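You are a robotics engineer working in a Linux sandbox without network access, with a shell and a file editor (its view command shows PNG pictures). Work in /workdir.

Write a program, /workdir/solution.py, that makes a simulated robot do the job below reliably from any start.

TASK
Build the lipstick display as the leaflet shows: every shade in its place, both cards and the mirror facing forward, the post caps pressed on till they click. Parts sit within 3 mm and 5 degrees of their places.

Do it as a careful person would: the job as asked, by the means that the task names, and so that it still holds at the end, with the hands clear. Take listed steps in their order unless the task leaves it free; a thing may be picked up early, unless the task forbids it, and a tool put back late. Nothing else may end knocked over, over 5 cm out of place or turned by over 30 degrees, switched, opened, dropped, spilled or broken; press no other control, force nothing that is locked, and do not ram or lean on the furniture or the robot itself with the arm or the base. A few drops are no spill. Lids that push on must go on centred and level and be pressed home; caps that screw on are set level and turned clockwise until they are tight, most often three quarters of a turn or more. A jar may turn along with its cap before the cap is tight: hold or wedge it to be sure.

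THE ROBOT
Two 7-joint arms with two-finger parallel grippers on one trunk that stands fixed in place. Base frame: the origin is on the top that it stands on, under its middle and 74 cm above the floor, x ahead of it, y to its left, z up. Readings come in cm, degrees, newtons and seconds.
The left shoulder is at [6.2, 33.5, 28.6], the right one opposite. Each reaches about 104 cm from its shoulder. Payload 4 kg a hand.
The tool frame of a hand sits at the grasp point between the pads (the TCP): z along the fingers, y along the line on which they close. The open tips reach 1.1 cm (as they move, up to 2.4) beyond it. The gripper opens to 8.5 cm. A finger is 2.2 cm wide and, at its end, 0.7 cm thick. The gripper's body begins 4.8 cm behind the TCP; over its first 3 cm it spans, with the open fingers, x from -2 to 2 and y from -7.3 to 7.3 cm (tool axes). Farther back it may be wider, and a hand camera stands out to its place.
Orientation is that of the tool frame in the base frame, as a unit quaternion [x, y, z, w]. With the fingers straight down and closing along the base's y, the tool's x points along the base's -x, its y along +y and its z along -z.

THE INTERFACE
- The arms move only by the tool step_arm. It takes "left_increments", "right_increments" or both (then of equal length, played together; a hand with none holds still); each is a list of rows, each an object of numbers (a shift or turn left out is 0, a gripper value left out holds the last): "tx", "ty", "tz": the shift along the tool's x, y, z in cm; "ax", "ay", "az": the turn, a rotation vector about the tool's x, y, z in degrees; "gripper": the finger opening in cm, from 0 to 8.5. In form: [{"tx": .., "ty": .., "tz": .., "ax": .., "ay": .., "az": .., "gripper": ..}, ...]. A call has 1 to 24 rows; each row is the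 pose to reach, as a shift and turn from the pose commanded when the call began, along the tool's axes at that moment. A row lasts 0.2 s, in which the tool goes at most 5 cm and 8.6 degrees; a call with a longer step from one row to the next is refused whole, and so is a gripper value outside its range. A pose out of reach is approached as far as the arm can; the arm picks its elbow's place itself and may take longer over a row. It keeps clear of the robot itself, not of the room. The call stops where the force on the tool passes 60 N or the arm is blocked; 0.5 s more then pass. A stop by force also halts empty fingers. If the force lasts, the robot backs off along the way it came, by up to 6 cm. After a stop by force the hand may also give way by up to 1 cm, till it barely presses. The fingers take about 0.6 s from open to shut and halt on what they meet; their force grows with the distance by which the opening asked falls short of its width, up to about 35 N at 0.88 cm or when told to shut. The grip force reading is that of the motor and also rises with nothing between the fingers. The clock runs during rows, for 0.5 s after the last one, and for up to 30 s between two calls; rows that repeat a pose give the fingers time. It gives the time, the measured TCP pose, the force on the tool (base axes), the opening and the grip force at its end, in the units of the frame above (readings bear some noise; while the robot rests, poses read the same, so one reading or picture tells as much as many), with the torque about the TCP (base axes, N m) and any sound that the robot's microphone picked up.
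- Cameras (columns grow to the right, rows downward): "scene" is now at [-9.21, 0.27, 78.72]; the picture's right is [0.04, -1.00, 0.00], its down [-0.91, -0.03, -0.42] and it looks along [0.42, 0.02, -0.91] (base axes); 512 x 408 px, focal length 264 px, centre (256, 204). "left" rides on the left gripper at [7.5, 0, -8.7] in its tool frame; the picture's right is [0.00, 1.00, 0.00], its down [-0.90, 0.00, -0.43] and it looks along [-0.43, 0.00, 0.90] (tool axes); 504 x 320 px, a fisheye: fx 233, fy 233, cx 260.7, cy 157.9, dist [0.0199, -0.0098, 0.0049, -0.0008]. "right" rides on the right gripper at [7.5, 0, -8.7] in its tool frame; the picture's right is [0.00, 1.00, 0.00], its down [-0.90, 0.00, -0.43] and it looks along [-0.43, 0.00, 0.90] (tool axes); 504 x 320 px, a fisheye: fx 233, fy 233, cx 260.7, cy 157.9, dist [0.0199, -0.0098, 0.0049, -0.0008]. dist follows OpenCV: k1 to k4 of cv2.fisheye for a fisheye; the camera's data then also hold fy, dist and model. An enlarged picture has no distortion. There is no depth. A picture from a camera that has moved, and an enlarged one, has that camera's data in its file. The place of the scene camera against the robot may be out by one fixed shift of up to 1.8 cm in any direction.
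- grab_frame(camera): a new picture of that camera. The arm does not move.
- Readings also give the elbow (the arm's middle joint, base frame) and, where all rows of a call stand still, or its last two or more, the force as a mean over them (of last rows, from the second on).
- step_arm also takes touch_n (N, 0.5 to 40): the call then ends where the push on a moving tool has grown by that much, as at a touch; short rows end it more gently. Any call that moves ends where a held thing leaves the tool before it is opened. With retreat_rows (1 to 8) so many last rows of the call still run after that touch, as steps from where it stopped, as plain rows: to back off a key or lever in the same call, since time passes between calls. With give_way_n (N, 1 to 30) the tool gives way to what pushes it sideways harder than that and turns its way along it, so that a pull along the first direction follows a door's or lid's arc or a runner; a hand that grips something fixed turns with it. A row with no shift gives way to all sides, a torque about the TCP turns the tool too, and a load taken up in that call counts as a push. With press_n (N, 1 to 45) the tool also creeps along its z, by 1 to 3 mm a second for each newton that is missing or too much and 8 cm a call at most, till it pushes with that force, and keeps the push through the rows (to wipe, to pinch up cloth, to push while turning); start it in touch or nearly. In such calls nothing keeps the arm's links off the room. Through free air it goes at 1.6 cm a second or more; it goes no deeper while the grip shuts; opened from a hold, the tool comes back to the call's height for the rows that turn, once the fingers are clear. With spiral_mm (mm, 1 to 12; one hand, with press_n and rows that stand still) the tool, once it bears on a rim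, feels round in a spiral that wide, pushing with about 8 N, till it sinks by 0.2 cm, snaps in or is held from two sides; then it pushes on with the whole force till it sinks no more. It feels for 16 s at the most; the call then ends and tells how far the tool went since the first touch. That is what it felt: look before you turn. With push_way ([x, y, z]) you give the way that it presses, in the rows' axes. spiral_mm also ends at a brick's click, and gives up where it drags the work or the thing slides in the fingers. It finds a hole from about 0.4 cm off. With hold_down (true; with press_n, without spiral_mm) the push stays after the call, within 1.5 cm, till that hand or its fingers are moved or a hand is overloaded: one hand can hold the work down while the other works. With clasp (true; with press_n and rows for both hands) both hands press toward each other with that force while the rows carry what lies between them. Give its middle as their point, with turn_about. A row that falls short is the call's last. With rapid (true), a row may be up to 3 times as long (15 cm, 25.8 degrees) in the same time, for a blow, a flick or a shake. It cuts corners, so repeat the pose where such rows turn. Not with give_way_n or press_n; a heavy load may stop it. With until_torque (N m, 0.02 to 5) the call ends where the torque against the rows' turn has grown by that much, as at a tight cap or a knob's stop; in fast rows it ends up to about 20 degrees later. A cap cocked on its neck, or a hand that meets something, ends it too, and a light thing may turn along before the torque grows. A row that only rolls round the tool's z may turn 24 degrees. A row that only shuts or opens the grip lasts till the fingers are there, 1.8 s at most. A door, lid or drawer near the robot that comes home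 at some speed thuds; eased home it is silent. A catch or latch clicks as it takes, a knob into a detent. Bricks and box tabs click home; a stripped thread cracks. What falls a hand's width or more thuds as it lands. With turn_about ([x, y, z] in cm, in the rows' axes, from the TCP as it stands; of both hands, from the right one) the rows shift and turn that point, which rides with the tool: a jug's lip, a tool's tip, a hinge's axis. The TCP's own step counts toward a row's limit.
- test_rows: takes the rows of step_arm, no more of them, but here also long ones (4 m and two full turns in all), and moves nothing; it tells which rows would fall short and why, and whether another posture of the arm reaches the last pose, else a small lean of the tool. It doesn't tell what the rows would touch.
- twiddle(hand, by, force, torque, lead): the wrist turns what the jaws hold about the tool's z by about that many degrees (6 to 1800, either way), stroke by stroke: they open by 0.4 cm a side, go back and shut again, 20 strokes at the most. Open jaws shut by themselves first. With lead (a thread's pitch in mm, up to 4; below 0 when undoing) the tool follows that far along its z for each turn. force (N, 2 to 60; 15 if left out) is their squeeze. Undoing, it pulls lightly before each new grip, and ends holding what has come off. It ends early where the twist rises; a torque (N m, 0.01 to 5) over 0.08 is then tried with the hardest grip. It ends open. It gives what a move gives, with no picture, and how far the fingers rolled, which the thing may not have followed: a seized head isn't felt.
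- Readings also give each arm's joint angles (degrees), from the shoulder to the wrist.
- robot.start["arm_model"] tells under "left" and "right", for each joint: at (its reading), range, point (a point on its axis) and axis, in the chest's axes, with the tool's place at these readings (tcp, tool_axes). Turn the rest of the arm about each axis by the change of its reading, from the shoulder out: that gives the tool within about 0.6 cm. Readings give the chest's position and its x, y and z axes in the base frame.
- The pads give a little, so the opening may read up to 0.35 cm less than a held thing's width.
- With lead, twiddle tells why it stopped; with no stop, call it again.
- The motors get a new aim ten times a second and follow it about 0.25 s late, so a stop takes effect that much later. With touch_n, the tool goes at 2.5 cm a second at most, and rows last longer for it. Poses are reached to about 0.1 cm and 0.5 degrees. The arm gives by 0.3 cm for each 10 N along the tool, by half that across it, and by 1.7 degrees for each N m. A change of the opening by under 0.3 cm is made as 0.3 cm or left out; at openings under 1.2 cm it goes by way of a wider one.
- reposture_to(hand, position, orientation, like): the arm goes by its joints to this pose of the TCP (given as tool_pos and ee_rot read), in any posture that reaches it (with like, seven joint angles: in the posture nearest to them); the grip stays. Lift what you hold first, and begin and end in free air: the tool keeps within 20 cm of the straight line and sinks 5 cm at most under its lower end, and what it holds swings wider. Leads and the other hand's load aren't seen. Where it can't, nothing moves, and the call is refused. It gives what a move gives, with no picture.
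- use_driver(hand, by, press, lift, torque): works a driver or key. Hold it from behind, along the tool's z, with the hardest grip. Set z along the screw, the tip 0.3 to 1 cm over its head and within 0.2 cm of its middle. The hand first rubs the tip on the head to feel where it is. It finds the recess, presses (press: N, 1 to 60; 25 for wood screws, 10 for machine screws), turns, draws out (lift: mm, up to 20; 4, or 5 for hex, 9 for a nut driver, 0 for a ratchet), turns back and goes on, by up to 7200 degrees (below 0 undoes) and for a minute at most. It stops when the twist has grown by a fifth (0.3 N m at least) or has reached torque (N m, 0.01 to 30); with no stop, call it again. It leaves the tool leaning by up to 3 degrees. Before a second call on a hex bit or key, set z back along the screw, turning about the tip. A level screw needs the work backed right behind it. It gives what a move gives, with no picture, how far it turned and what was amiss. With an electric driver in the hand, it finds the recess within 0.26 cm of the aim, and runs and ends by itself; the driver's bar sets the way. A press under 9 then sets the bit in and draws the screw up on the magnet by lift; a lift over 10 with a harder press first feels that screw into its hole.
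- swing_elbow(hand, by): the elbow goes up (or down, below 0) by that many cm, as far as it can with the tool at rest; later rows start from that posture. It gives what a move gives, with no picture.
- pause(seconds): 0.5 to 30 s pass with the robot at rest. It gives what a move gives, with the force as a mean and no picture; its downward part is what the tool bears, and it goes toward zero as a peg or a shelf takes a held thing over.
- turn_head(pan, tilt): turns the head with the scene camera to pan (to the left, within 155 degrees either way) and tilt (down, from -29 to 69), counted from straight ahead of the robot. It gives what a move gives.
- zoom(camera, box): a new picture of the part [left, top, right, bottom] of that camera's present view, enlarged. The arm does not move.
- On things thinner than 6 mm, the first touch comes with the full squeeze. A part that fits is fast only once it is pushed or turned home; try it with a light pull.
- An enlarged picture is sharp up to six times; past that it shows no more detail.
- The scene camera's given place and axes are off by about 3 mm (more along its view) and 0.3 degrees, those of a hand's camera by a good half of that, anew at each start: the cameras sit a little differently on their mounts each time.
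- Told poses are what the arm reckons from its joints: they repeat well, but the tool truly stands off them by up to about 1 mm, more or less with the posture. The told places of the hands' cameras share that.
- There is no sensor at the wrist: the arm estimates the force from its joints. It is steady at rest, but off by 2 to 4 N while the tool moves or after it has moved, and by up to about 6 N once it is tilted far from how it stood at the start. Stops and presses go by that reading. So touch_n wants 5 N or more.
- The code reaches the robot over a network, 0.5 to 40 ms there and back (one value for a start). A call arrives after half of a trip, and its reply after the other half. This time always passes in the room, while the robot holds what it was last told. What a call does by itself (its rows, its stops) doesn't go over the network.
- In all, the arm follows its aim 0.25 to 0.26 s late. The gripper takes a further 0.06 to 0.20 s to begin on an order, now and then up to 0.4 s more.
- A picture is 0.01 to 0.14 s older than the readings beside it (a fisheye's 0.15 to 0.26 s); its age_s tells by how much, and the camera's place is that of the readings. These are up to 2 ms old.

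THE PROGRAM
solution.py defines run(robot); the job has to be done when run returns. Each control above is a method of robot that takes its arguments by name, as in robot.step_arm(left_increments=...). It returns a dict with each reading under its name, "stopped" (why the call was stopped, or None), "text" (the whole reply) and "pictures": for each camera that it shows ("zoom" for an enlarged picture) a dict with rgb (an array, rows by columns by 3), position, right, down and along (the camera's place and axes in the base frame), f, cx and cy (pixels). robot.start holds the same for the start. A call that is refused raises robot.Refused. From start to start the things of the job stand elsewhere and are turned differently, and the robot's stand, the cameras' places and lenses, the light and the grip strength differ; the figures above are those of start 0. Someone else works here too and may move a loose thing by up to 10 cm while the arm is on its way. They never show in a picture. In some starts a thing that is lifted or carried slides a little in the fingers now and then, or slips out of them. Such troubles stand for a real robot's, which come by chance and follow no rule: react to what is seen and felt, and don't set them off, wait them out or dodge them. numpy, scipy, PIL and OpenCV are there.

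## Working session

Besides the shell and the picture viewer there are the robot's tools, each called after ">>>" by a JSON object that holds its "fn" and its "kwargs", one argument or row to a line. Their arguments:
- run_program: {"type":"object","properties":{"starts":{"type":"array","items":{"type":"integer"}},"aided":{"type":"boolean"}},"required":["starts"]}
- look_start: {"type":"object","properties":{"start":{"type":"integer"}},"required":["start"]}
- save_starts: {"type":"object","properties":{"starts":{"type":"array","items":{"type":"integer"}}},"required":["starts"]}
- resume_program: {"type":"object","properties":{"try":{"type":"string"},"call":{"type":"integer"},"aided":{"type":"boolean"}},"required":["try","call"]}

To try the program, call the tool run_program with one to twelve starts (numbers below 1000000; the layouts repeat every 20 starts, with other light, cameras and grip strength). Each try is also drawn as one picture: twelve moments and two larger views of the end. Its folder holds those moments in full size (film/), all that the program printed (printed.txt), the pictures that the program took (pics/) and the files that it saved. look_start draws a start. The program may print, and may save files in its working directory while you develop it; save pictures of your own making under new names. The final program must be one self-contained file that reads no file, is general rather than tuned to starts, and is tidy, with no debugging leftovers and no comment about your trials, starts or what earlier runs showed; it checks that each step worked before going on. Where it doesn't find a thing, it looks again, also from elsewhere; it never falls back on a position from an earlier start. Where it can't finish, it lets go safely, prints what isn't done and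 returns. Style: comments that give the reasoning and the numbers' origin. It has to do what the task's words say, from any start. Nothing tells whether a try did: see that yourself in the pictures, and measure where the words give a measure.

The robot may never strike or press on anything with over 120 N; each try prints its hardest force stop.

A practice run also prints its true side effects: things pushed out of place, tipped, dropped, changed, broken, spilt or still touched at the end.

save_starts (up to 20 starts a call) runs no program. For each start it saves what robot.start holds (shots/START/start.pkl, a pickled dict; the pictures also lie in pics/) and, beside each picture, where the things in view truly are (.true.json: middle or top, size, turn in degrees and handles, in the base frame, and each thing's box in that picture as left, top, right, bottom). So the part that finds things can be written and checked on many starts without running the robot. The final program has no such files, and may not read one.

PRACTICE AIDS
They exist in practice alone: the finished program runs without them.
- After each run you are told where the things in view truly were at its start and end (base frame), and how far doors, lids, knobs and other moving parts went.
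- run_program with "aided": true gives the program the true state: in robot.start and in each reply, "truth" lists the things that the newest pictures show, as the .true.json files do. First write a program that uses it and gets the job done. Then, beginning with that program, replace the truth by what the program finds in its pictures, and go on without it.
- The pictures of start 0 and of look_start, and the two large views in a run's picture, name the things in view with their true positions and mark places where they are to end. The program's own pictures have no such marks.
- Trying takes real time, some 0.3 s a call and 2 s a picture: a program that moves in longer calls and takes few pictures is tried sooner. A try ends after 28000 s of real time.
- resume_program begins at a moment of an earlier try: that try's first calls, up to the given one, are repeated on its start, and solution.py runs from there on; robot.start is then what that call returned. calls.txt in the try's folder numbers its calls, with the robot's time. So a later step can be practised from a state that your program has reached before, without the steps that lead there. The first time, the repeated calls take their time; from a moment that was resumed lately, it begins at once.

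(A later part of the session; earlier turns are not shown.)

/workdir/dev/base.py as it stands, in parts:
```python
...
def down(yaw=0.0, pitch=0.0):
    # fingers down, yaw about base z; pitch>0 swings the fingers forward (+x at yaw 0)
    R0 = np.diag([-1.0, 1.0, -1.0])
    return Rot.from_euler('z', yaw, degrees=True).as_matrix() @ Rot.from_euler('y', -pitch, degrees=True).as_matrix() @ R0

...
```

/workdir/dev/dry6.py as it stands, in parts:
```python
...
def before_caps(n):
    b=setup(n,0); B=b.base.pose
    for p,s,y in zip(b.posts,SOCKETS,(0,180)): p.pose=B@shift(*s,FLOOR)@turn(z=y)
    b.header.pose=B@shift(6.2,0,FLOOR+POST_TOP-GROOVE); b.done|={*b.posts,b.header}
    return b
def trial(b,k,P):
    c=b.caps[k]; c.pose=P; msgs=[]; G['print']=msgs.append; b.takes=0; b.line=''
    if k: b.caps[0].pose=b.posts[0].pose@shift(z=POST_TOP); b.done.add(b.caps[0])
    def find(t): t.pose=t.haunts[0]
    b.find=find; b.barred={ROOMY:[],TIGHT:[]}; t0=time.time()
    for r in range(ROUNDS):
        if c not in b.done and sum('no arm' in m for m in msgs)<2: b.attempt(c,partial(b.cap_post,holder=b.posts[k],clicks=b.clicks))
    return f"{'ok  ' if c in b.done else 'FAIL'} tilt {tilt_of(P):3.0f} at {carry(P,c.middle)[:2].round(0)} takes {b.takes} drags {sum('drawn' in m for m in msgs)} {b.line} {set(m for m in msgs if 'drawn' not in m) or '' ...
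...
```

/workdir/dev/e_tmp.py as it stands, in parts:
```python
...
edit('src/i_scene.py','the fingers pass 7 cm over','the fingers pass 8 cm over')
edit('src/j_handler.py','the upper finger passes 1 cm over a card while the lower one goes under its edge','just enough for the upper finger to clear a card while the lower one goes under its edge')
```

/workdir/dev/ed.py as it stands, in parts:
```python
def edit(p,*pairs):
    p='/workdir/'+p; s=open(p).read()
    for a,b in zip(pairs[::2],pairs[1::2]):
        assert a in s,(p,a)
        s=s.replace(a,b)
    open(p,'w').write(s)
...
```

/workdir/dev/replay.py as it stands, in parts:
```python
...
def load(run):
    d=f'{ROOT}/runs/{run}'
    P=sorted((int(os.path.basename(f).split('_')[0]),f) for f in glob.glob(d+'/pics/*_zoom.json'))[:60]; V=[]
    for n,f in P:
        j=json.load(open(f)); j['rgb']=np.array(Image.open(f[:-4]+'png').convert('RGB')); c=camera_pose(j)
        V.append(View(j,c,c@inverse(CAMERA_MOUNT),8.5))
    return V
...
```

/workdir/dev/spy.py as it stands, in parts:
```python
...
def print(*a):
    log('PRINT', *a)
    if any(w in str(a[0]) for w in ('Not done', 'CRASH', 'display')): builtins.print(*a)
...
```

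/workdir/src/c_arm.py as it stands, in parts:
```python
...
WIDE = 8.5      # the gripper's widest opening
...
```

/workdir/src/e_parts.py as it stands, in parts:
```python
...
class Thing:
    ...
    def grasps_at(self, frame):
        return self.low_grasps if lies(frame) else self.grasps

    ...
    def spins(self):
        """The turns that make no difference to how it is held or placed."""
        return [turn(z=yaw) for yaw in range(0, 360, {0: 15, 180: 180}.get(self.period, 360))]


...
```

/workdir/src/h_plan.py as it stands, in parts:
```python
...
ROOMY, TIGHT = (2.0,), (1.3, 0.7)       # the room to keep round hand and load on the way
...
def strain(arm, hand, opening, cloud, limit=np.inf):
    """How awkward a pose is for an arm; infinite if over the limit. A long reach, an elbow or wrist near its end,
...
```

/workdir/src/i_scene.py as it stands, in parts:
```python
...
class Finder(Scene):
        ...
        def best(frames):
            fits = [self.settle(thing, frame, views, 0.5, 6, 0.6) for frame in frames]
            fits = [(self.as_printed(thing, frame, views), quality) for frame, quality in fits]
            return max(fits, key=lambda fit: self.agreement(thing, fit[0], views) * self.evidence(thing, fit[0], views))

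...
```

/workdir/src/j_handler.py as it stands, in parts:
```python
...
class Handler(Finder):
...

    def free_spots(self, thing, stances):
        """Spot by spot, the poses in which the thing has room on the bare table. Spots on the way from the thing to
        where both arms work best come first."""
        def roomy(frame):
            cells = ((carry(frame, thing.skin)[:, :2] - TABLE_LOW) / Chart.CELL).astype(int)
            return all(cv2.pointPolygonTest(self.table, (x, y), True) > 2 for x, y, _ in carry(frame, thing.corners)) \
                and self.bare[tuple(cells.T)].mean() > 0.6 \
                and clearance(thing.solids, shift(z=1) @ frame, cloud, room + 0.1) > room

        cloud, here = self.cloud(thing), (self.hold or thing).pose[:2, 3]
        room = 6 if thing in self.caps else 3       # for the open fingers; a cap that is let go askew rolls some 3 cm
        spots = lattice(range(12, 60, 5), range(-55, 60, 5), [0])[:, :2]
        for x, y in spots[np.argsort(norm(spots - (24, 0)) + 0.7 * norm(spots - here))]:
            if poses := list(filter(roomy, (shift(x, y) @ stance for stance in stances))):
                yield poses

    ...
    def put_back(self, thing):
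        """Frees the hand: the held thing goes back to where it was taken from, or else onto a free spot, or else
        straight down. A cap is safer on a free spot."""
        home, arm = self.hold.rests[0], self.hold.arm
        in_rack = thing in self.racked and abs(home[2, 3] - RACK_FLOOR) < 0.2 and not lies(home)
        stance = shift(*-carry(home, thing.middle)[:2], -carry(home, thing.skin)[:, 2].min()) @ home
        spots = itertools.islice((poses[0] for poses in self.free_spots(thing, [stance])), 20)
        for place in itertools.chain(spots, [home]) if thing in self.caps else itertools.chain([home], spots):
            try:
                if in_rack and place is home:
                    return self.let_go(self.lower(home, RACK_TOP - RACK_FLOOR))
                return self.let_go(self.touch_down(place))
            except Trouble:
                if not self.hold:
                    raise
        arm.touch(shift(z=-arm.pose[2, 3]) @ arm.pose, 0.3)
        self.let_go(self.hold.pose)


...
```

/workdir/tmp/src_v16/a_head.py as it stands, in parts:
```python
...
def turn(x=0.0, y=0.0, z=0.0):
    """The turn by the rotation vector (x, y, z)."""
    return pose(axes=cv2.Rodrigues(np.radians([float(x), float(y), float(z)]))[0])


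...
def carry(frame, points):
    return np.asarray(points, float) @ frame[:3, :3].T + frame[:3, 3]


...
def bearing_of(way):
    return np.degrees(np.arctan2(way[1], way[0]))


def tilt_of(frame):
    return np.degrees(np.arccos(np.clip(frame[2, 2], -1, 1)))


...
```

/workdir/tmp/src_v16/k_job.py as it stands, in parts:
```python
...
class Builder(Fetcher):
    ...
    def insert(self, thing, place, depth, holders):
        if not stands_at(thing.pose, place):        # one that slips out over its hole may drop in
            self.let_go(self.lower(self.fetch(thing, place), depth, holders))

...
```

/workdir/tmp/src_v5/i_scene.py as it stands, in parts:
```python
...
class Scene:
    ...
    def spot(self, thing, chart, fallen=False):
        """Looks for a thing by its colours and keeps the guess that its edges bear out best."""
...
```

```bash
cd /workdir && cat src/i_scene.py
```

```text
# ---------------------------------------------------------------------------------------------------------------------
# The robot in its scene: travelling and looking
# ---------------------------------------------------------------------------------------------------------------------

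SURVEY_HEIGHT = 36.0    # the fingers pass 8 cm over the leaflet, the tallest thing on the table
CARRY_STEP = 1.0        # 5 cm/s: a post that is dropped at over 12 cm/s has the energy to topple
SEEN = 0.4              # a thing that is in view shows 0.6 to 0.9 of its edges


def nearest(views, frame):
    """The three views that show a place from nearest."""
    place = frame[:3, 3]
    showing = [view for view in views if view.holds(view.pixels(place))]
    return sorted(showing, key=lambda view: norm(view.eye - place))[:3]


def best_of(fits):
    return max(fits, key=lambda result: result[1])


def level(frame):
    """The upright frame at the same place."""
    return shift(*frame[:3, 3])


def facing_robot(thing, frame):
    """Of the turns that give a standing thing the same shape, the one with its face nearest to the robot."""
    yaw = yaw_of(frame)
    return frame @ turn(z=wrap(yaw, thing.period) - yaw) if thing.period and not lies(frame) else frame


@dataclass
class Hold:
    arm: Arm
    thing: Thing
    grip: np.ndarray        # the thing's pose in the tool frame
    width: float
    rests: list             # where it was taken from, and where else it may come to rest if it slips out
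    shrunk: float = 0.0     # how far the fingers have closed since, because it has shifted

    @property
    def pose(self):
        return self.arm.pose @ self.grip

    @property
    def overlap(self):
        """How far the fingertips reach down past the thing's top."""
        tips = lowest(finger_solids(round(self.width, 1)), self.arm.pose)
        return carry(self.pose, self.thing.corners)[:, 2].max() - tips

    def hand_at(self, frame):
        return frame @ inverse(self.grip)


class Scene:
    def __init__(self, robot):
        self.arms = [Arm(robot, side) for side in ("left", "right")]
        self.base, self.rack, self.leaflet = base(), rack(), leaflet()
        self.posts, self.mirror = [post(), post()], mirror()
        self.header = card("header card", 21.7, 7.0, 4.0, 2.6, (6, 2, -2, -6))
        self.strip = card("shade strip", 21.6, 3.8, 1.3, 3.25, (9, 5.4, 1.8, -1.8, -5.4, -9))
        self.riser, self.pot, self.caps = riser(), pot(), [cap(), cap()]
        self.glosses = [gloss(shade) for shade in GLOSS_SHADES]
        self.lipsticks = [lipstick(shade) for shade in LIPSTICK_SHADES]
        self.racked = [*self.posts, self.mirror, self.header, self.strip]
        self.loose = [self.riser, *self.glosses, *self.lipsticks, self.pot, *self.caps]
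        self.body = robot_body(self.arms)
        self.things = [self.body, self.base, self.rack, self.leaflet, *self.racked, *self.loose]
        self.working = None     # the arm that is not parked
        self.hold = None
        self.done = set()       # the parts that are in their places
        self.first_views = []   # those of the survey
        self.bare = None        # how much each cell of the table looked bare in the survey
        self.table = None       # an outline that is known to lie on the table
        self.barred = {ROOMY: [], TIGHT: []}        # arms with poses that they have turned out not to reach

    def cloud(self, *without):
        return cloud_of(thing for thing in self.things if thing not in without)

    def screens(self, *without):
        return [solid for thing in self.things if thing.pose is not None and thing not in without
                for solid in placed(thing.solids, thing.pose)]

    def engage(self, arm):
        """Only one arm is over the table at a time."""
        if self.working not in (None, arm):
            self.park(self.working)
        self.working = arm

    def can_go(self, arm, stops, solids, cloud, rooms=ROOMY, load=()):
        """Whether roomy ways lead from stop to stop, and the robot itself finds them within reach. The load is taken up
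        at the first stop."""
        route = [arm.pose]
        for stop, bulk in zip(stops, (solids, [*solids, *load])):
            way = next(ways(arm, route[-1], stop, bulk, cloud, rooms), None)
            if way is None:
                return False
            route += way + [stop]
        self.engage(arm)
        return arm.reaches(route[1:])

    def move(self, arm, way, **options):
        """A move through free air: nothing may stop it."""
        stopped = arm.follow(way, **options)
        self.check_hold()
        if stopped:
            raise Trouble(f"the {arm.side} arm was stopped: {stopped}")

    def check_hold(self):
        """The opening of a good hold stays the same within 0.1 cm."""
        if (hold := self.hold) and hold.arm.width < hold.width - hold.shrunk - 0.15:
            hold.arm.rest(1)        # the fingers may still be closing
            if hold.arm.width > 0.15:
                hold.shrunk = hold.width - hold.arm.width
                raise Trouble(f"the {hold.thing.name} has shifted in the fingers")
            self.hold = None
            below = [frame for frame in hold.rests if norm((frame - hold.pose)[:2, 3]) < 3]
            raise Lost(f"the {hold.thing.name} has slipped out of the fingers",
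                       *below or [shift(z=-hold.pose[2, 3]) @ hold.pose])

    def travel(self, arm, goal, opening=None):
        """Goes up, across and down to the goal, on a way that the robot has found within reach beforehand."""
        self.engage(arm)
        load = placed(self.hold.thing.solids, self.hold.grip) if self.hold else []
        solids = moving_hand_solids(arm.width, arm.width if opening is None else opening) + load
        choices = itertools.islice(ways(arm, arm.pose, goal, solids, self.cloud(), ROOMY + TIGHT, bool(load)), 12)
        way = next((way for way in choices if arm.reaches(way + [goal])), None)
        for barred in self.barred.values():     # till it has arrived
            barred.append((arm, goal))
        if way is None:
            raise Trouble(f"the {arm.side} arm finds no free way")
        self.move(arm, way[:1])
        self.move(arm, way[1:], step=CARRY_STEP if self.hold else 4.0, grip=opening)
        arm.raise_elbow()
        self.move(arm, [way[-1], goal], step=2.5)
        for barred in self.barred.values():
            barred.pop()
        arm.rest()

    def go_to_any(self, hands, opening):
        """Brings a hand to the one of these poses that is easiest to get to; tells whether there was one."""
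        cloud = self.cloud()
        choices = [(strain(arm, hand, opening, cloud) + 3 * (arm is not self.working)
                    + norm(turn_of(inverse(arm.pose) @ hand)) / 180, arm, hand) for arm in self.arms for hand in hands]
        for cost, arm, hand in sorted(choices, key=lambda choice: choice[0])[:6]:
            if cost < 8 and self.can_go(arm, [hand], hand_solids(opening), cloud):
                self.travel(arm, hand, opening)
                return True
        return False

    def park(self, arm):
        """Out to the side, so far that the elbow leans away from the other arm."""
        self.travel(arm, shift(4, 72 * arm.sign, SURVEY_HEIGHT) @ fingers_down(-90 * arm.sign), WIDE)
        self.working = None

    def sweep(self, arm):
        """Views of this arm's half of the table."""
        self.travel(arm, shift(2, 57 * arm.sign, SURVEY_HEIGHT) @ fingers_down(-90 * arm.sign), WIDE)
        views = arm.look_round()
        for x, y in ((28, 60), (28, 44), (28, 28), (28, 12), (28, -4), (10, 12)):
            self.travel(arm, shift(x, y * arm.sign, SURVEY_HEIGHT) @ fingers_down(90 * arm.sign), WIDE)
            views += arm.look_round()
        return views

    def survey(self):
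        """Finds base, rack and leaflet, checks the cameras on the base, and then finds the loose parts."""
        for arm in self.arms:
            self.move(arm, [shift(z=SURVEY_HEIGHT - arm.pose[2, 3]) @ arm.pose])
        self.park(self.arms[1])
        views = {arm: self.sweep(arm) for arm in self.arms}
        chart = Chart(sum(views.values(), []))
        for thing, reach in ((self.base, 6), (self.rack, 6), (self.leaflet, 30)):
            score, thing.pose = chart.search(thing.patches, [turn(z=yaw) for yaw in range(-reach, reach + 1, 2)])[0]
            if score < 0.4:
                raise Trouble(f"the {thing.name} is not to be seen")
        self.fill_rack()
        for arm in self.arms[::-1]:
            arm.obstacles = [MAST, *placed(self.leaflet.solids, self.leaflet.pose)]
            self.calibrate(arm, views[arm], arm is self.arms[-1])
        self.first_views = views = sum(views.values(), [])
        self.rack.pose, _ = fit(self.rack.solids[:1], self.rack.pose, views, (0.8, 0.8, 0, 0, 0, 3))
        self.fill_rack()
        chart = Chart(views)
        for thing in self.loose:
            guesses = chart.search(thing.patches, thing.stances(), self.taken(thing), 3)
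            found, quality = self.likeliest(thing, guesses, views)
            thing.pose = facing_robot(thing, found) if quality > SEEN else None
        self.bare = chart.layer("bare", 0)
        # The floor may have the table's colour, but whatever lies between the things' feet is table.
        feet = self.cloud()
        self.table = cv2.convexHull(feet[feet[:, 2] < 1, :2].astype(np.float32))

    def fill_rack(self):
        for thing, place in zip(self.racked, RACK_PLACES):
            thing.pose = self.rack.pose @ shift(*place, RACK_FLOOR)

    def calibrate(self, arm, survey, first):
        """Finds how the camera sits on the hand, from views of the base with the hand turned all ways."""
        views, solids, cloud = [], self.base.solids, self.cloud()
        self.engage(arm)
        for yaw, height in itertools.product(QUARTERS, (20, 32)):
            hand = self.base.pose @ shift(z=height) @ fingers_down(yaw) @ shift(x=height / 5 - 6)
            if strain(arm, hand, WIDE, cloud) < 4 and clearance(hand_solids(WIDE), hand, cloud, 2.5) > 2.2 \
                    and self.can_go(arm, [hand], hand_solids(WIDE), cloud, ROOMY + TIGHT):
                self.travel(arm, hand, WIDE)
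                views.append(arm.look(carry(self.base.pose, lattice((-8.5, 8.5), (-14, 14), [BASE_TOP]))))
        views += [view for view in survey if view.holds(view.pixels(self.base.pose[:3, 3]), -100)]
        seen = []
        for view in views:
            own, _ = fit(solids, self.base.pose, [view], (0.9, 0.9, 0, 0, 0, 1.5))
            own, quality = fit(solids, own, [view], (0.2, 0.2, 0.5, 0.3, 0.3, 0.3))
            if quality > 0.45:
                seen.append(Edges(view, solids, own, 0.2))
                seen[-1].match(own, 0.03)
        if len(seen) < 4:
            raise Trouble("the base is not seen well enough to check the cameras")
        start = self.base.pose

        def misses(x):
            frame = moved(start, (*x[:2], 0, 0, 0, x[2]))
            return np.concatenate([edges.misses(frame, moved(edges.view.camera, x[3:])) for edges in seen])

        x = least_squares(misses, np.zeros(9), loss="soft_l1", f_scale=0.015).x
        found = moved(start, (*x[:2], 0, 0, 0, x[2]))
        if first:
            self.base.pose = found
        arm.offset = self.base.pose[:3, 3] - found[:3, 3]
        arm.mount = moved(arm.mount, x[3:])
        for view in survey:
            view.camera = shift(*arm.offset) @ moved(view.camera, x[3:])

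    def taken(self, thing):
        """Where this thing cannot stand on the table, as something else is there. The other parts are grown by its
        half width: seen aslant, the pot's dark mouth falls just beside the pot, and would pass for a cap there."""
        others = [other for other in self.loose + self.racked if other is not thing and other.pose is not None]
        return [solid for other in others for solid in placed(other.solids[:1], other.pose, min(thing.size) / 2)] + \
            placed([box(18, 33, -1, 30)], self.base.pose) + placed([box(11, 25, -1, 30)], self.rack.pose) + \
            placed([box(16, 42, -1, 30, x=8)], self.leaflet.pose) + \
            [drum(9, -1, 30, *arm.shoulder[:2]) for arm in self.arms] + [drum(9, -1, 30), box(18, 5, -1, 30, x=-2)]

    def settle(self, thing, guess, views, reach, twist, lift=0):
        """The pose of a resting thing, which can only be off by a shift and a turn about the vertical. With a lift it
        may also be higher, and aslant if it lies."""
        way = guess[:3, thing.spine]
        frame = level(guess @ shift(*thing.middle)) @ turn(z=bearing_of(way) if abs(way[2]) < 0.9 else 0)
        twist = 0 if thing.period == 0 and abs(guess[2, 2]) > 0.99 else twist
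        slants = lift * np.array([20 * thing.flat, 10 * (abs(way[2]) < 0.9)])
        found, quality = fit(placed(thing.solids, inverse(frame) @ guess), frame, views,
                             (reach, reach, lift, *slants, twist), self.screens(thing))
        return found @ inverse(frame) @ guess, quality

    def likeliest(self, thing, guesses, views):
        """Of guesses scored by colour, the one that its edges bear out best, and the share of them that is found."""
        best = 0.0, None, 0.0
        for score, guess in sorted(guesses, key=lambda guess: -guess[0]):
            if score > max(best[0], 0.15):
                found, quality = self.settle(thing, guess, nearest(views, guess), 0.6, 15 if thing.period == 90 else 6)
                best = max(best, (score * quality, found, quality), key=lambda result: result[0])
        return best[1:]

    def look_at(self, arm, thing, frame, margin=0.6):
        return arm.look(carry(frame, thing.corners + margin * np.sign(thing.corners - thing.middle)))


# ---------------------------------------------------------------------------------------------------------------------
# Finding a thing again that has been moved or has fallen
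# ---------------------------------------------------------------------------------------------------------------------

SURE = 0.5          # the share of edges from which on a thing is believed to be where nothing else vouches for it
ASLANT = 12         # a card in a slot leans by 4 degrees at most, and pictures add as much; beyond this it has fallen


def propped(thing, stance):
    """The stance on the table and on base or rack; a thing that lies may also have one end up on something."""
    way = stance[:3, thing.spine]
    frames = [stance, shift(z=(BASE_TOP + RACK_TOP) / 2) @ stance]
    for pitch in (10, -10, 22, -22, 36, -36) if abs(way[2]) < 0.5 and thing.size.max() > 5 else ():
        frame = turn(*pitch * cross(way, UP)) @ stance
        frames.append(shift(*-carry(frame, thing.middle)[:2], -carry(frame, thing.skin)[:, 2].min()) @ frame)
    return frames


class Finder(Scene):
    def circle_round(self, thing, spot):
        """Close views of a spot from three sides, slanting by about 20 degrees so that they tell heights."""
        views, reach = [], thing.size.max() / 2 + 4
        for side in (0, 120, 240):
            cameras = [shift(*spot, 27) @ turn(z=side + aside) @ shift(x=-12) for aside in (0, 30, -30)]
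            if self.go_to_any([camera @ fingers_down(yaw) @ shift(x=-CAMERA_MOUNT[0, 3])
                               for camera in cameras for yaw in (0, 40, -40, 80, -80)], WIDE):
                views.append(self.working.look(circle(reach, 1, *spot)))
        return views

    def parts_in_view(self, thing, margin):
        """The solids of the robot and of the other parts, grown by a margin for their shadows."""
        return [solid for other in (self.body, *self.racked, *self.loose)
                if other is not thing and other.pose is not None for solid in placed(other.solids, other.pose, margin)]

    def agreement(self, thing, frame, views):
        return agreement(thing, frame, views, [placed(top.solids, top.pose)[0] for top in (self.base, self.rack)])

    def as_printed(self, thing, frame, views):
        """Of the four poses that give a card the same shape, the one that its print agrees with. A blank back leaves
        two of them; a card more likely tips over than spins round, so in doubt its ends stay where they were. It stands
        straight only where it has dropped into a slot, and so never on its head."""
        if not thing.flat:
            return frame
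        twins = [frame @ thing.flipped(*axis) for axis in ((0, 0, 0), (0, 1, 0), (1, 0, 0), (0, 0, 1))]
        scores = [self.agreement(thing, twin, views) if tilt_of(twin) < 180 - ASLANT else -1 for twin in twins]
        return twins[np.argmax(np.multiply(scores, (1.1, 1.08, 1, 1)))]

    def guesses(self, thing, spot, views):
        """The likeliest ways in which a thing may rest near a spot."""
        step = min(45 / thing.size.max(), 15)       # its ends move by 0.4 cm from one turn to the next
        stances = [frame for stance in thing.resting([(0, 0), *thing.sides], step) for frame in propped(thing, stance)]
        found = scan(thing.solids, stances, views, spot, self.parts_in_view(thing, 0.1))
        found.sort(key=lambda guess: -guess[0])
        middles = [carry(frame, thing.middle) for _, frame in found]
        free = np.min([solid.gaps(middles) for solid in self.screens(thing) if solid.half.all()], axis=0) > 0.1
        found = list(itertools.compress(found, free))[:60]
        found = [(score, self.as_printed(thing, frame, views)) for score, frame in found]
        found.sort(key=lambda guess: -max(guess[0], 0) * self.agreement(thing, guess[1], views))
        return [frame for _, frame in found[:10]]

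    def evidence(self, thing, frame, views):
        """How many edges speak for a pose: the thing's own that show, and those of base and rack that it would hide
        and that do not show."""
        screens, fixed = self.screens(thing), self.screens(*self.racked, *self.loose, self.body, self.leaflet)
        hidden = support(fixed, np.eye(4), views, screens) - \
            support(fixed, np.eye(4), views, screens + placed(thing.solids, frame))
        return max(support([*thing.solids, *thing.marks], frame, views, screens) - hidden, 0)

    def identify(self, thing, frames, views):
        """Takes the pose near one of the frames that the views bear out; tells whether there is one."""
        def best(frames):
            fits = [self.settle(thing, frame, views, 0.5, 6, 0.6) for frame in frames]
            fits = [(self.as_printed(thing, frame, views), quality) for frame, quality in fits]
            return max(fits, key=lambda fit: self.agreement(thing, fit[0], views) * self.evidence(thing, fit[0], views))

        if len(views) < 2 or not len(frames):
            return False
        found, quality = best(frames)
        flips = [thing.flipped(0, flip, 0) for flip in (0, 1)[:1 + lies(found)]]
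        twins = [found @ flip @ turn(z=roll) for flip in flips for roll in QUARTERS] if thing.marks else [found]
        found, quality = best(twins)
        if quality > SURE and self.agreement(thing, found, views) > 0.24:
            thing.pose = found if thing.marks else facing_robot(thing, found)
            return True
        return False

    def spots_to_search(self, thing):
        """A lost thing's first haunt, then wherever the table has changed, then wherever the thing's colours show."""
        yield from (carry(frame, thing.middle)[:2] for frame in thing.haunts[:1])
        chart = Chart([view for arm in self.arms for view in self.sweep(arm)])
        self.check_neighbours(chart.views)
        emptied = [solid for other, place in zip(self.racked, RACK_PLACES)
                   for solid in placed(other.solids, self.rack.pose @ shift(*place, RACK_FLOOR), 0.2)]
        yield from chart.changes(self.first_views, self.parts_in_view(thing, 0.8) + emptied)[:5]
        if thing.patches:
            yield from (frame[:2, 3] for _, frame in chart.search(thing.patches, thing.stances(), self.taken(thing), 3))

    def find(self, thing):
        """Looks closely at one spot after the other, till the lost thing is seen at one."""
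        for spot in self.spots_to_search(thing):
            views = self.circle_round(thing, spot)
            haunts = [frame for frame in thing.haunts if norm(carry(frame, thing.middle)[:2] - spot) < 4]
            if self.identify(thing, haunts + self.guesses(thing, spot, views), views):
                return self.check_neighbours(views)
        raise Trouble(f"the {thing.name} is nowhere to be seen")

    def check_neighbours(self, views):
        """A thing that falls may knock over others; those that the views miss at their places count as lost."""
        for thing in self.loose:
            if thing.pose is not None and thing not in self.done and len(near := nearest(views, thing.pose)) > 1:
                if 0 < self.settle(thing, thing.pose, near, 0.5, 3)[1] < SEEN:      # 0 if it is hidden
                    thing.pose, thing.haunts = None, (thing.pose,)
```

```bash
cd /workdir && cat dev/dry.py && sed -n 60,235p src/e_parts.py && nproc
```

```text
# dry run of the planning on stored layouts, with no robot:  python dry.py seed_count layouts...
from sv import *
import time, itertools
from dataclasses import replace
G['print']=lambda *a:None
G['fit']=lambda solids,frame,*a:(frame,1)
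class FakeRobot:
    class Refused(Exception): pass
    def __init__(s,n): s.start=pickle.load(open(f'{ROOT}/shots/0/start.pkl','rb'))
def fake(arm):
    arm.told=arm.pose
    def follow(way,step=4,grip=None,**o):
        for h in way:
            w=arm.wrist_turn(h); arm.told=h
            if w is not None: arm.reply[arm.side+'_joint angles']=[0]*6+[-arm.sign*w]
        if grip is not None: arm.reply[arm.side+'_grip_width']=grip or arm.want
        arm.reply['stopped']=None; return None
    arm.reply=dict(arm.reply); arm.follow=follow; arm.rest=lambda *a:None; arm.reaches=lambda way:all(arm.wrist_turn(h) is not None for h in way[-1:]); arm.look_round=lambda:[]; arm.call=lambda *a,**k:None; arm.note=lambda r:None
    def press(*a,**k): arm.clicks+=1
    arm.touch=lambda g,*a:(follow([g]),True)[1]; arm.press=press; arm.raise_elbow=lambda:None; arm.want=0
class Dry(Builder):
    def look_at(s,arm,*a):
        v=type('V',(),{})(); v.hand=arm.pose; return v
    def settle(s,thing,guess,*a,**k): return guess,1
    def identify(s,*a): return True
    def circle_round(s,*a): return []
    def regard(s): return True
    def sight(s,place,*a): return place
    def level_out(s,*a): pass
    def overhang(s): return 0
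    def check_hold(s): pass
    def sink(s,aim,depth): s.hold.arm.follow([s.hold.hand_at(aim)]); return True
    def take(s,thing,plan):
        plan.arm.want=plan.grasp.width; s.line+=f" {plan.arm.side[0]}{180-tilt_of(plan.grasp.hand):.0f}:{plan.cost:.0f}"; s.takes+=1; super().take(thing,plan)
def setup(n,seed=0):
    b=Dry(FakeRobot(0)); [fake(a) for a in b.arms]; b.line=''; b.takes=0
    big=pickle.load(open(f'{ROOT}/tmp/big{n}.pkl','rb')); sm=pickle.load(open(f'{ROOT}/tmp/small{n}.pkl','rb'))
    b.base.pose,b.rack.pose,b.leaflet.pose=big['base'],big['rack'],big['leaflet']; b.fill_rack()
    for a in b.arms: a.obstacles=[*([MAST] if "MAST" in G else []),*placed(b.leaflet.solids,b.leaflet.pose)]
    for t in b.loose: t.pose=sm[t.name+str(int(t is b.caps[1]))]
    f=f'{ROOT}/tmp/bare{n}.npy'
    if not os.path.exists(f): np.save(f,Chart([v for s,v in survey(n)[0]],TABLE_LOW,TABLE_HIGH).layer('bare',0))
    b.bare=np.load(f)
    rng=np.random.default_rng(seed); b0=[replace(t) for t in b.things]
    for t in b.loose if seed else ():
        for _ in range(30):
            a=rng.uniform(0,2*np.pi); P=shift(*rng.uniform(3,10)*np.array([np.cos(a),np.sin(a)]))@t.pose@turn(z=rng.uniform(-20,20))
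            if clearance(t.solids,shift(z=.2)@P,b.cloud(t),2.1)>2 and -8<P[0,3]<60 and abs(P[1,3])<68: t.pose=P; break
    feet=cloud_of(b0); b.table=cv2.convexHull(feet[feet[:,2]<1,:2].astype('float32'))
    for a in b.arms: a.follow([shift(z=36-a.pose[2,3])@a.pose]); b.working=None; b.park(a)
    return b
if __name__=='__main__':
  for seed in map(int,sys.argv[1].split(',')):
    for n in map(int,sys.argv[2:]):
        t0=time.time(); b=setup(n,seed)
        def pr(t): b.line+=f' [{t}]'
        G['print']=pr; b.survey=lambda:None; b.build()
        miss=[t.name for t in b.racked+b.loose if t not in b.done]
        if miss: b.line+=f' [MISSING {miss}]'
        if b.takes>19: b.line+=f' [takes {b.takes}]'
        print(n,seed,b.line if os.environ.get('V') else ''.join(__import__('re').findall(r'\[.*?\]',b.line)),round(time.time()-t0),flush=True)
SOCKETS = [(6.2, 11.5), (6.2, -11.5)]
RISER_PLACE, POT_PLACE, MIRROR_PLACE, STRIP_PLACE = (1, 0), (0, 12.8), (0, -12.8), (-7.3, 0)
RISER_HOLES = [(0, 6 - 4 * i) for i in range(4)]
RACK_PLACES = [(0, 8.5), (0, 2.5), (0, -7), (4.3, 0), (-4.3, 0)]     # the posts, mirror, header card and shade strip
QUARTERS = (0, 90, 180, 270)


@dataclass
class Patch:
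    """Points of a thing that show a colour, or with wanted=False points beside it that show any other."""
    colour: str
    points: np.ndarray
    wanted: bool = True


@dataclass
class Grasp:
    hand: np.ndarray        # the tool's pose in the thing's frame
    width: float
    cost: float


@dataclass(eq=False)
class Thing:
    name: str
    solids: list
    patches: list = ()          # the colours by which it is found while it stands
    grasps: list = ()           # the grasps for when it stands
    period: float = 360.0       # the turn about z after which it has the same shape; 0 if it is round
    slack: tuple = (1.3, 4)     # how much sliding and swinging between the pads to look for in a picture
    nooks: list = ()            # where else to look for it there: so far across the pads and so far down
    sides: list = ((90, 0),)    # how else it can rest: tipped by the first angle, after a turn about z by the second
    tells: list = ()            # patches that tell its ends, sides or shade apart however it rests
    low_grasps: list = ()       # the grasps for when it lies
    marks: list = ()            # outlines that tell its sides apart
    pose: np.ndarray = None     # None while it is held or lost
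    haunts: tuple = ()          # where to look first once it is lost

    @cached_property
    def skin(self):
        spacing = 0.5 if max(solid.half.max() for solid in self.solids) < 20 else 1.5
        return np.vstack([solid.skin(spacing) for solid in self.solids if solid.half.all()])

    @cached_property
    def corners(self):
        return lattice(*zip(self.skin.min(0), self.skin.max(0)))

    @cached_property
    def middle(self):
        return self.corners.mean(0)

    @cached_property
    def size(self):
        return np.ptp(self.corners, axis=0)

    @cached_property
    def spine(self):
        """Which of its axes is the longest, or the one that it is round about."""
        return np.argmax(self.size) if self.period else 2

    @property
    def flat(self):
        return self.size[0] < 0.5

    @property
    def fallen(self):
        return lies(self.pose)

    def grasps_at(self, frame):
        return self.low_grasps if lies(frame) else self.grasps

    def stances(self):
        """How it can stand with its middle over the origin."""
        step = 15 if self.period == 90 else 5
        return [turn(z=yaw) for yaw in np.arange(-self.period / 2, self.period / 2, step)] or [np.eye(4)]

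    def resting(self, sides, step):
        """How it can rest on these sides with its middle over the origin."""
        frames = [turn(y=tilt) @ turn(z=roll) @ shift(*-self.middle) for tilt, roll in sides]
        frames = [shift(z=-carry(frame, self.skin)[:, 2].min()) @ frame for frame in frames]
        yaws = np.arange(-90, 90 if self.flat else 270, step)       # print aside, half a turn leaves a card the same
        return [turn(z=yaw) @ frame
                for frame in frames for yaw in (yaws if self.period or abs(frame[2, 2]) < 0.99 else [0])]

    def flipped(self, *axis):
        """Half a turn about this axis through the middle of its body."""
        return self.solids[0].frame @ turn(*np.multiply(axis, 180)) @ inverse(self.solids[0].frame)

    def spins(self):
        """The turns that make no difference to how it is held or placed."""
        return [turn(z=yaw) for yaw in range(0, 360, {0: 15, 180: 180}.get(self.period, 360))]


def lies(frame):
    return tilt_of(frame) > 45


def grasps(width, yaws, heights, pitches=(0, 10, -10, 20, -20, 30, -30, 40, 50), offset=0.0):
    """Grasps from above with the fingertips at one of the heights (the first holds best), upright or leaning about
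    the middle of the pads' last 1.8 cm. offset moves the hand along the thing toward its camera's side."""
    return sorted((Grasp(shift(z=height + 0.9) @ turn(z=yaw) @ shift(x=-offset) @ fingers_down(0, pitch)
                         @ shift(z=0.9 - finger_reach(width)), width, abs(pitch) / 15 + 0.5 * rank)
                   for yaw in yaws for rank, height in enumerate(heights) for pitch in pitches),
                  key=lambda grasp: grasp.cost)


def low_grasps(width, yaws, heights, thickness=None, pitches=(45, 60, 70, 90, 120, 140)):
    """Grasps across a lying thing, best at the first of the heights. Those that lean to its top share the quarter turn
    between taking it and setting it upright; the others only get it out of a tight place. Lying or standing, the
    corners of the fingertips, 1.1 cm from their middle, stay 0.2 cm over the table."""
    result = []
    for height, yaw, pitch, sign in itertools.product(heights, yaws, pitches, (1, -1)):
        sine, cosine = np.abs([np.sin(np.radians(pitch)), np.cos(np.radians(pitch))])
        past_axis = min(((thickness or width) / 2 - 0.2 - 1.1 * cosine) / sine, 0.9)
        middle = max(height, 0.2 + 1.1 * sine + past_axis * cosine) if pitch < 90 else height
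        hand = shift(z=middle) @ fingers_down(yaw, sign * pitch) @ shift(z=past_axis - finger_reach(width))
        result.append(Grasp(hand, width, heights.index(height) / 2))
    return result


def end_grasps(width, yaws, length):
    """Grasps from end to end for a lying thing that has no room at its sides."""
    return [Grasp(shift(z=length / 2) @ fingers_down(yaw, 90) @ turn(z=roll)
                  @ shift(z=width / 2 - 0.3 - finger_reach(length)), length, 1) for yaw in yaws for roll in (90, -90)]


def lipstick(shade):
    """A tube with a chamfered top; the four outlines are the edges of its gold band and its label."""
    solids = [drum(2.08, 0.1, 7.04), drum(1.93, 7.04, 7.2, sharp=False), drum(1.78, 7.2, 7.2)]
    top = [Patch(shade, circle(0.35, 7.2, count=6)), Patch(shade, circle(0.8, 7.2)),
           Patch(shade, circle(1.45, 7.2), False), Patch(shade, circle(2.2, 7.2), False),
           Patch("gold", circle(0.85, 7.8), False)]
    tells = [Patch(shade, np.vstack([circle(1.04, z) for z in (1, 2, 5.5, 6.5)] + [circle(0.5, 7.2)])),
             Patch("gold", circle(1.04, 2.88, count=24))]
    return Thing(f"{shade} lipstick", solids + [drum(2.08, z, z) for z in (2.96, 3.27, 3.55, 4.65)], top,
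                 grasps(2.1, [0], (5.0, 5.7)), period=0, tells=tells,
                 low_grasps=low_grasps(2.1, [0], (4.8, 6.3, 3.0, 1.0)) + end_grasps(2.1, [0], 7.2))


def gloss(shade):
    """A square bottle with a gold lid that has a dot of the shade on top."""
    solids = [box(1.9, 1.9, 0, 5.28, bevel=0.18), box(1.9, 1.9, 5.2, 7.8, bevel=0.18), drum(1.4, 7.8, 7.8)]
    top = [Patch(shade, circle(0.35, 7.8, count=6)), Patch("gold", lattice((-0.7, 0.7), (-0.7, 0.7), [7.8])),
           Patch(shade, circle(1.1, 7.8), False)]
    tells = [Patch(shade, np.vstack([circle(0.95, z, count=4) for z in (0.5, 1.3, 2.1)] + [circle(0.35, 7.8)])),
             Patch("gold", np.vstack([circle(0.95, z, count=4) for z in (5.7, 6.5, 7.3)] + [circle(1, 7.8, count=8)]))]
    return Thing(f"{shade} gloss", solids, top, grasps(1.9, QUARTERS, (5.7, 6.3)), period=90,
                 tells=tells, low_grasps=low_grasps(1.9, (0, 180), (6.2, 3.8, 1.2)) + end_grasps(1.9, (0, 180), 7.8))


def cap():
    """A dome over a short drum; only the drum gives the pads a hold. The dome has facets on which it can rest. Once it
    slides, the squeeze may drive it across the pads as far as one of their corners."""
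    solids = [drum(2.4, 0, 2.2, bevel=1.2), *placed([drum(0.76, 0, 0)], turn(x=180))]
    top = [Patch("dark", circle(0.7, 1.3, count=8)), Patch("bare", circle(2.2, 1.3)),
           Patch("dark", circle(2.2, 1.3), False)]
    tells = [Patch("dark", np.vstack([circle(0.8, 0), circle(1.2, 0.7), circle(0.7, 1.98)]))]
    standing = grasps(2.4, [0], [0.25], [0]) + grasps(2.4, [0], [0.65], (20, -20, 30, 40, 50))
    return Thing("post cap", solids, top, standing, period=0, slack=(1.0, 0), nooks=[(1.15, 0.6), (-1.15, 0.6)],
                 sides=[(tilt, 0) for tilt in (90, 107, 142, 180)], tells=tells,
                 low_grasps=low_grasps(2.4, [0], [0.7]) + end_grasps(2.4, [0], CAP_TOP))


def pot():
    """The wands fill its mouth; from above their tips look speckled."""
    solids = [drum(3.62, 0, 5.4), drum(3.3, 5.4, 5.4), drum(2.9, 5.4, 6.8, sharp=False)]
    top = [Patch("speckled", circle(0.4, 6.0, count=6)), Patch("speckled", circle(1.0, 6.0)),
           Patch("bare", circle(2.6, 5.3)), Patch("speckled", circle(2.9, 5.3), False),
           Patch("tinted", circle(1.0, 6.0), False)]
    return Thing("wand pot", solids, top, grasps(3.6, [0], (3.0, 3.6)), period=0,
                 tells=[Patch("speckled", circle(1.45, 6.0))], low_grasps=low_grasps(3.6, [0], (3.6, 1.3)))


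def riser():
    """From its side or its top, it is turned onto its end first and from there onto its foot."""
    holes, on_end = [y for _, y in RISER_HOLES], shift(0, 8.5, RISER_TOP / 2) @ turn(x=90)
2
```

```bash
cd /workdir && cat > dev/c1.py <<'E'
from dry6 import *
for name in sys.argv[3:]:
    n,k,P=pickle.load(open(f'{ROOT}/tmp/cap_1_{name}.pkl','rb'))
    b=before_caps(n); c=b.caps[k]; c.pose=P; b.barred={ROOMY:[],TIGHT:[]}
    cloud=b.cloud(c)
    upright=[turn(z=y) for y in range(0,360,30)]
    spots=list(itertools.islice(b.free_spots(c,upright),30))
    print(name,'tilt',round(tilt_of(P)),'at',carry(P,c.middle).round(1),'yaw',round(bearing_of(P[:3,2])),'spots',[tuple(s[0][:2,3].astype(int)) for s in spots][:30])
    ok=[(round(180-tilt_of(g.hand)),round(g.width,1),a.side[0],round(strain(a,P@sp@g.hand,min(g.width+2,WIDE),cloud),1)) for g in c.grasps_at(P) for sp in c.spins() for a in b.arms if strain(a,P@sp@g.hand,min(g.width+2,WIDE),cloud)<np.inf]
    print('  graspable',sorted(set(o[:3] for o in ok)))
    print('  ',trial(b,k,P))
    print('   end',carry(c.pose,c.middle).round(1) if c.pose is not None else None)
    P=c.pose
    ok=[(round(180-tilt_of(g.hand)),round(g.width,1),a.side[0],round(strain(a,P@sp@g.hand,min(g.width+2,WIDE),cloud),1)) for g in c.grasps_at(P) for sp in c.spins() for a in b.arms if strain(a,P@sp@g.hand,min(g.width+2,WIDE),cloud)<np.inf]
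    print('  graspable',sorted(set(o[:3] for o in ok)))
E
cd dev && (time python c1.py 1 1 4_0 10_0 12_1 > ../tmp/o1.txt & python c1.py 1 1 3_2 9_0 19_0 > ../tmp/o2.txt; wait); cat ../tmp/o1.txt ../tmp/o2.txt
```

```text
4_0 tilt 142 at [36.3  3.1  1.1] yaw 120 spots [(np.int64(42), np.int64(0)), (np.int64(42), np.int64(-5)), (np.int64(17), np.int64(25)), (np.int64(17), np.int64(-45))]
  graspable [(140, 2.4, 'l'), (140, 2.4, 'r')]
   FAIL tilt 142 at [36.  3.] takes 0 drags 8   44s
   end [39.3  6.1  1.1]
  graspable [(120, 2.4, 'l'), (120, 2.4, 'r'), (140, 2.4, 'l'), (140, 2.4, 'r')]
10_0 tilt 107 at [ 37.9 -18.2   1.2] yaw 148 spots [(np.int64(27), np.int64(25)), (np.int64(27), np.int64(30)), (np.int64(22), np.int64(30)), (np.int64(27), np.int64(35)), (np.int64(22), np.int64(35))]
  graspable []
   FAIL tilt 107 at [ 38. -18.] takes 0 drags 8   31s
   end [ 45.1 -25.8   1.2]
  graspable [(90, 2.4, 'l'), (120, 2.4, 'r')]
12_1 tilt 142 at [22.2 25.6  1.1] yaw 85 spots [(np.int64(17), np.int64(10)), (np.int64(17), np.int64(15)), (np.int64(12), np.int64(10)), (np.int64(12), np.int64(15)), (np.int64(12), np.int64(20)), (np.int64(17), np.int64(-10)), (np.int64(17), np.int64(-15)), (np.int64(12), np.int64(-15)), (np.int64(52), np.int64(5)), (np.int64(52), np.int64(0)), (np.int64(12), np.int64(-20)), (np.int64(52), np.int64(-5)), (np.int64(57), np.int64(5)), (np.int64(52), np.int64(-10)), (np.int64(57), np.int64(0)), (np.int64(57), np.int64(-5)), (np.int64(17), np.int64(-40)), (np.int64(42), np.int64(-50))]
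  graspable []
   FAIL tilt 142 at [22. 26.] takes 0 drags 8   32s
   end [15.1 21.5  1.1]
  graspable [(120, 2.4, 'r'), (140, 2.4, 'r')]
3_2 tilt 107 at [31.  33.1  1.2] yaw 8 spots [(np.int64(17), np.int64(5)), (np.int64(17), np.int64(10)), (np.int64(17), np.int64(15)), (np.int64(17), np.int64(20)), (np.int64(12), np.int64(10)), (np.int64(12), np.int64(15)), (np.int64(12), np.int64(20)), (np.int64(12), np.int64(-10)), (np.int64(12), np.int64(-15)), (np.int64(22), np.int64(-35))]
  graspable []
   FAIL tilt 107 at [31. 33.] takes 0 drags 8   19s
   end [45.6 50.6  1.2]
  graspable [(90, 2.4, 'l'), (120, 2.4, 'l')]
9_0 tilt 180 at [ 16.5 -13.5   1.1] yaw 0 spots [(np.int64(12), np.int64(-15)), (np.int64(12), np.int64(10)), (np.int64(32), np.int64(-50))]
  graspable []
   FAIL tilt 180 at [ 17. -14.] takes 0 drags 8   41s
   end [  7.9 -12.    1.1]
  graspable [(140, 2.4, 'l'), (140, 2.4, 'r')]
19_0 tilt 180 at [32.2 33.7  1.1] yaw 0 spots [(np.int64(17), np.int64(15)), (np.int64(27), np.int64(35)), (np.int64(22), np.int64(35)), (np.int64(17), np.int64(-10)), (np.int64(27), np.int64(40)), (np.int64(22), np.int64(40)), (np.int64(12), np.int64(-10)), (np.int64(17), np.int64(40)), (np.int64(17), np.int64(-15)), (np.int64(27), np.int64(45)), (np.int64(12), np.int64(-15)), (np.int64(17), np.int64(-20)), (np.int64(12), np.int64(-20))]
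  graspable [(140, 2.4, 'l'), (140, 2.4, 'r')]
   FAIL tilt 180 at [32. 34.] takes 0 drags 8   34s
   end [29.6 56.2  1.1]
  graspable [(140, 2.4, 'l')]
real	1m48.384s
user	1m47.355s
sys	0m0.104s
```

```bash
cd /workdir && cat dev/ed.py && python - <<'E'
import sys; sys.path.insert(0,'dev')
from ed import edit
edit('src/j_handler.py','''    def free_spots(self, thing, stances):
        """Spot by spot, the poses in which the thing has room on the bare table. Spots on the way from the thing to
        where both arms work best come first."""''','''    def free_spots(self, thing, stances, room=3):
        """Spot by spot, the poses on the bare table that leave this room round the thing; the open fingers need 3 cm.
        Spots on the way from the thing to where both arms work best come first."""''')
edit('src/j_handler.py','''        room = 6 if thing in self.caps else 3       # for the open fingers; a cap that is let go askew rolls some 3 cm
''','')
edit('src/j_handler.py','''        straight down. A cap is safer on a free spot."""''','''        straight down. A cap that is let go askew rolls some 3 cm, so for it a spot with that much more room is best."""''')
edit('src/j_handler.py','''        spots = itertools.islice((poses[0] for poses in self.free_spots(thing, [stance])), 20)
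        for place in itertools.chain(spots, [home]) if thing in self.caps else itertools.chain([home], spots):
''','''        spots, roomy = (itertools.islice((poses[0] for poses in self.free_spots(thing, [stance], room)), 20)
                        for room in (3, 6))
        for place in itertools.chain(roomy if thing in self.caps else (), [home], spots):
''')
E
cd dev && (time python c1.py 1 1 4_0 10_0 12_1 > ../tmp/o1.txt & python c1.py 1 1 3_2 9_0 19_0 > ../tmp/o2.txt; wait); cat ../tmp/o1.txt ../tmp/o2.txt | sed 's/np.int64//g'
```

```text
def edit(p,*pairs):
    p='/workdir/'+p; s=open(p).read()
    for a,b in zip(pairs[::2],pairs[1::2]):
        assert a in s,(p,a)
        s=s.replace(a,b)
    open(p,'w').write(s)
def span(p,first,after,new):
    p='/workdir/'+p; s=open(p).read(); a=s.index(first); b=s.index(after,a+1) if after else len(s)
    open(p,'w').write(s[:a]+new+s[b:])
4_0 tilt 142 at [36.3  3.1  1.1] yaw 120 spots [((37), (0)), ((37), (5)), ((37), (-5)), ((37), (10)), ((42), (0)), ((42), (5)), ((42), (-5)), ((22), (15)), ((17), (15)), ((12), (15)), ((17), (20)), ((22), (25)), ((17), (25)), ((22), (30)), ((17), (30)), ((17), (-30)), ((22), (35)), ((17), (35)), ((22), (-45)), ((17), (-45)), ((22), (-50))]
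  graspable [(140, 2.4, 'l'), (140, 2.4, 'r')]
   FAIL tilt 142 at [36.  3.] takes 0 drags 8   173s
   end [39.3  6.1  1.1]
  graspable [(120, 2.4, 'l'), (120, 2.4, 'r'), (140, 2.4, 'l'), (140, 2.4, 'r')]
10_0 tilt 107 at [ 37.9 -18.2   1.2] yaw 148 spots [((17), (-10)), ((17), (5)), ((47), (-10)), ((47), (-5)), ((12), (-10)), ((47), (0)), ((22), (-25)), ((12), (5)), ((12), (-15)), ((47), (5)), ((17), (-25)), ((42), (-30)), ((22), (-30)), ((47), (10)), ((12), (-25)), ((17), (-30)), ((27), (20)), ((32), (20)), ((27), (25)), ((27), (-40)), ((32), (25)), ((22), (25)), ((17), (25)), ((32), (-45)), ((27), (30)), ((32), (30)), ((22), (30)), ((17), (30)), ((27), (35)), ((32), (35))]
  graspable []
   ok   tilt 107 at [ 38. -18.] takes 3 drags 1  r90:5 r45:3 r0:3  10s
   end [ 39.2 -12.5  17.9]
  graspable [(0, 2.4, 'l'), (0, 2.4, 'r'), (20, 2.4, 'l'), (20, 2.4, 'r'), (30, 2.4, 'l'), (30, 2.4, 'r'), (40, 2.4, 'l'), (40, 2.4, 'r'), (50, 2.4, 'l'), (50, 2.4, 'r')]
12_1 tilt 142 at [22.2 25.6  1.1] yaw 85 spots [((22), (15)), ((17), (5)), ((27), (15)), ((17), (10)), ((17), (15)), ((17), (20)), ((32), (15)), ((12), (10)), ((12), (5)), ((12), (15)), ((32), (20)), ((17), (25)), ((12), (0)), ((12), (20)), ((32), (25)), ((12), (25)), ((17), (30)), ((17), (-10)), ((12), (-10)), ((17), (-15)), ((47), (5)), ((47), (0)), ((12), (-15)), ((47), (-5)), ((17), (-20)), ((52), (10)), ((52), (5)), ((52), (15)), ((47), (-10)), ((52), (0))]
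  graspable []
   FAIL tilt 142 at [22. 26.] takes 0 drags 8   51s
   end [15.1 21.5  1.1]
  graspable [(120, 2.4, 'r'), (140, 2.4, 'r')]
3_2 tilt 107 at [31.  33.1  1.2] yaw 8 spots [((27), (20)), ((17), (5)), ((17), (10)), ((22), (20)), ((17), (0)), ((17), (15)), ((17), (20)), ((12), (10)), ((12), (5)), ((17), (25)), ((12), (15)), ((12), (0)), ((12), (20)), ((12), (25)), ((12), (-5)), ((47), (5)), ((12), (-10)), ((17), (40)), ((17), (-15)), ((12), (-15)), ((12), (-20)), ((12), (-25)), ((22), (-30)), ((17), (-30)), ((27), (-35)), ((22), (-35)), ((17), (-35)), ((27), (-40))]
  graspable []
   FAIL tilt 107 at [31. 33.] takes 0 drags 8   48s
   end [45.6 50.6  1.2]
  graspable [(90, 2.4, 'l'), (120, 2.4, 'l')]
9_0 tilt 180 at [ 16.5 -13.5   1.1] yaw 0 spots [((12), (-10)), ((12), (-15)), ((12), (5)), ((12), (-20)), ((12), (10)), ((22), (15)), ((17), (15)), ((27), (15)), ((42), (-5)), ((42), (0)), ((42), (-10)), ((42), (5)), ((22), (-30)), ((27), (-30)), ((27), (20)), ((32), (-30)), ((22), (-35)), ((17), (-35)), ((32), (-40)), ((22), (35)), ((17), (35)), ((32), (-50)), ((37), (-50)), ((37), (-55))]
  graspable []
   FAIL tilt 180 at [ 17. -14.] takes 0 drags 8   94s
   end [  7.9 -12.    1.1]
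  graspable [(140, 2.4, 'l'), (140, 2.4, 'r')]
19_0 tilt 180 at [32.2 33.7  1.1] yaw 0 spots [((17), (15)), ((32), (30)), ((27), (30)), ((17), (20)), ((32), (35)), ((12), (10)), ((22), (30)), ((17), (25)), ((12), (15)), ((27), (35)), ((17), (30)), ((22), (35)), ((12), (-5)), ((17), (-10)), ((47), (20)), ((32), (40)), ((27), (40)), ((47), (5)), ((17), (35)), ((22), (40)), ((12), (-10)), ((22), (-15)), ((17), (40)), ((17), (-15)), ((32), (45)), ((27), (45)), ((22), (45)), ((12), (-15)), ((22), (-20)), ((17), (45))]
  graspable [(140, 2.4, 'l'), (140, 2.4, 'r')]
   ok   tilt 180 at [32. 34.] takes 3 drags 6  l140:2 r45:5 l20:5  96s
   end [39.4 20.7 17.9]
  graspable [(0, 2.4, 'l'), (0, 2.4, 'r'), (20, 2.4, 'l'), (20, 2.4, 'r'), (30, 2.4, 'l'), (30, 2.4, 'r'), (40, 2.4, 'l'), (40, 2.4, 'r'), (50, 2.4, 'l'), (50, 2.4, 'r')]
real	3m55.759s
user	3m53.863s
sys	0m0.159s
```

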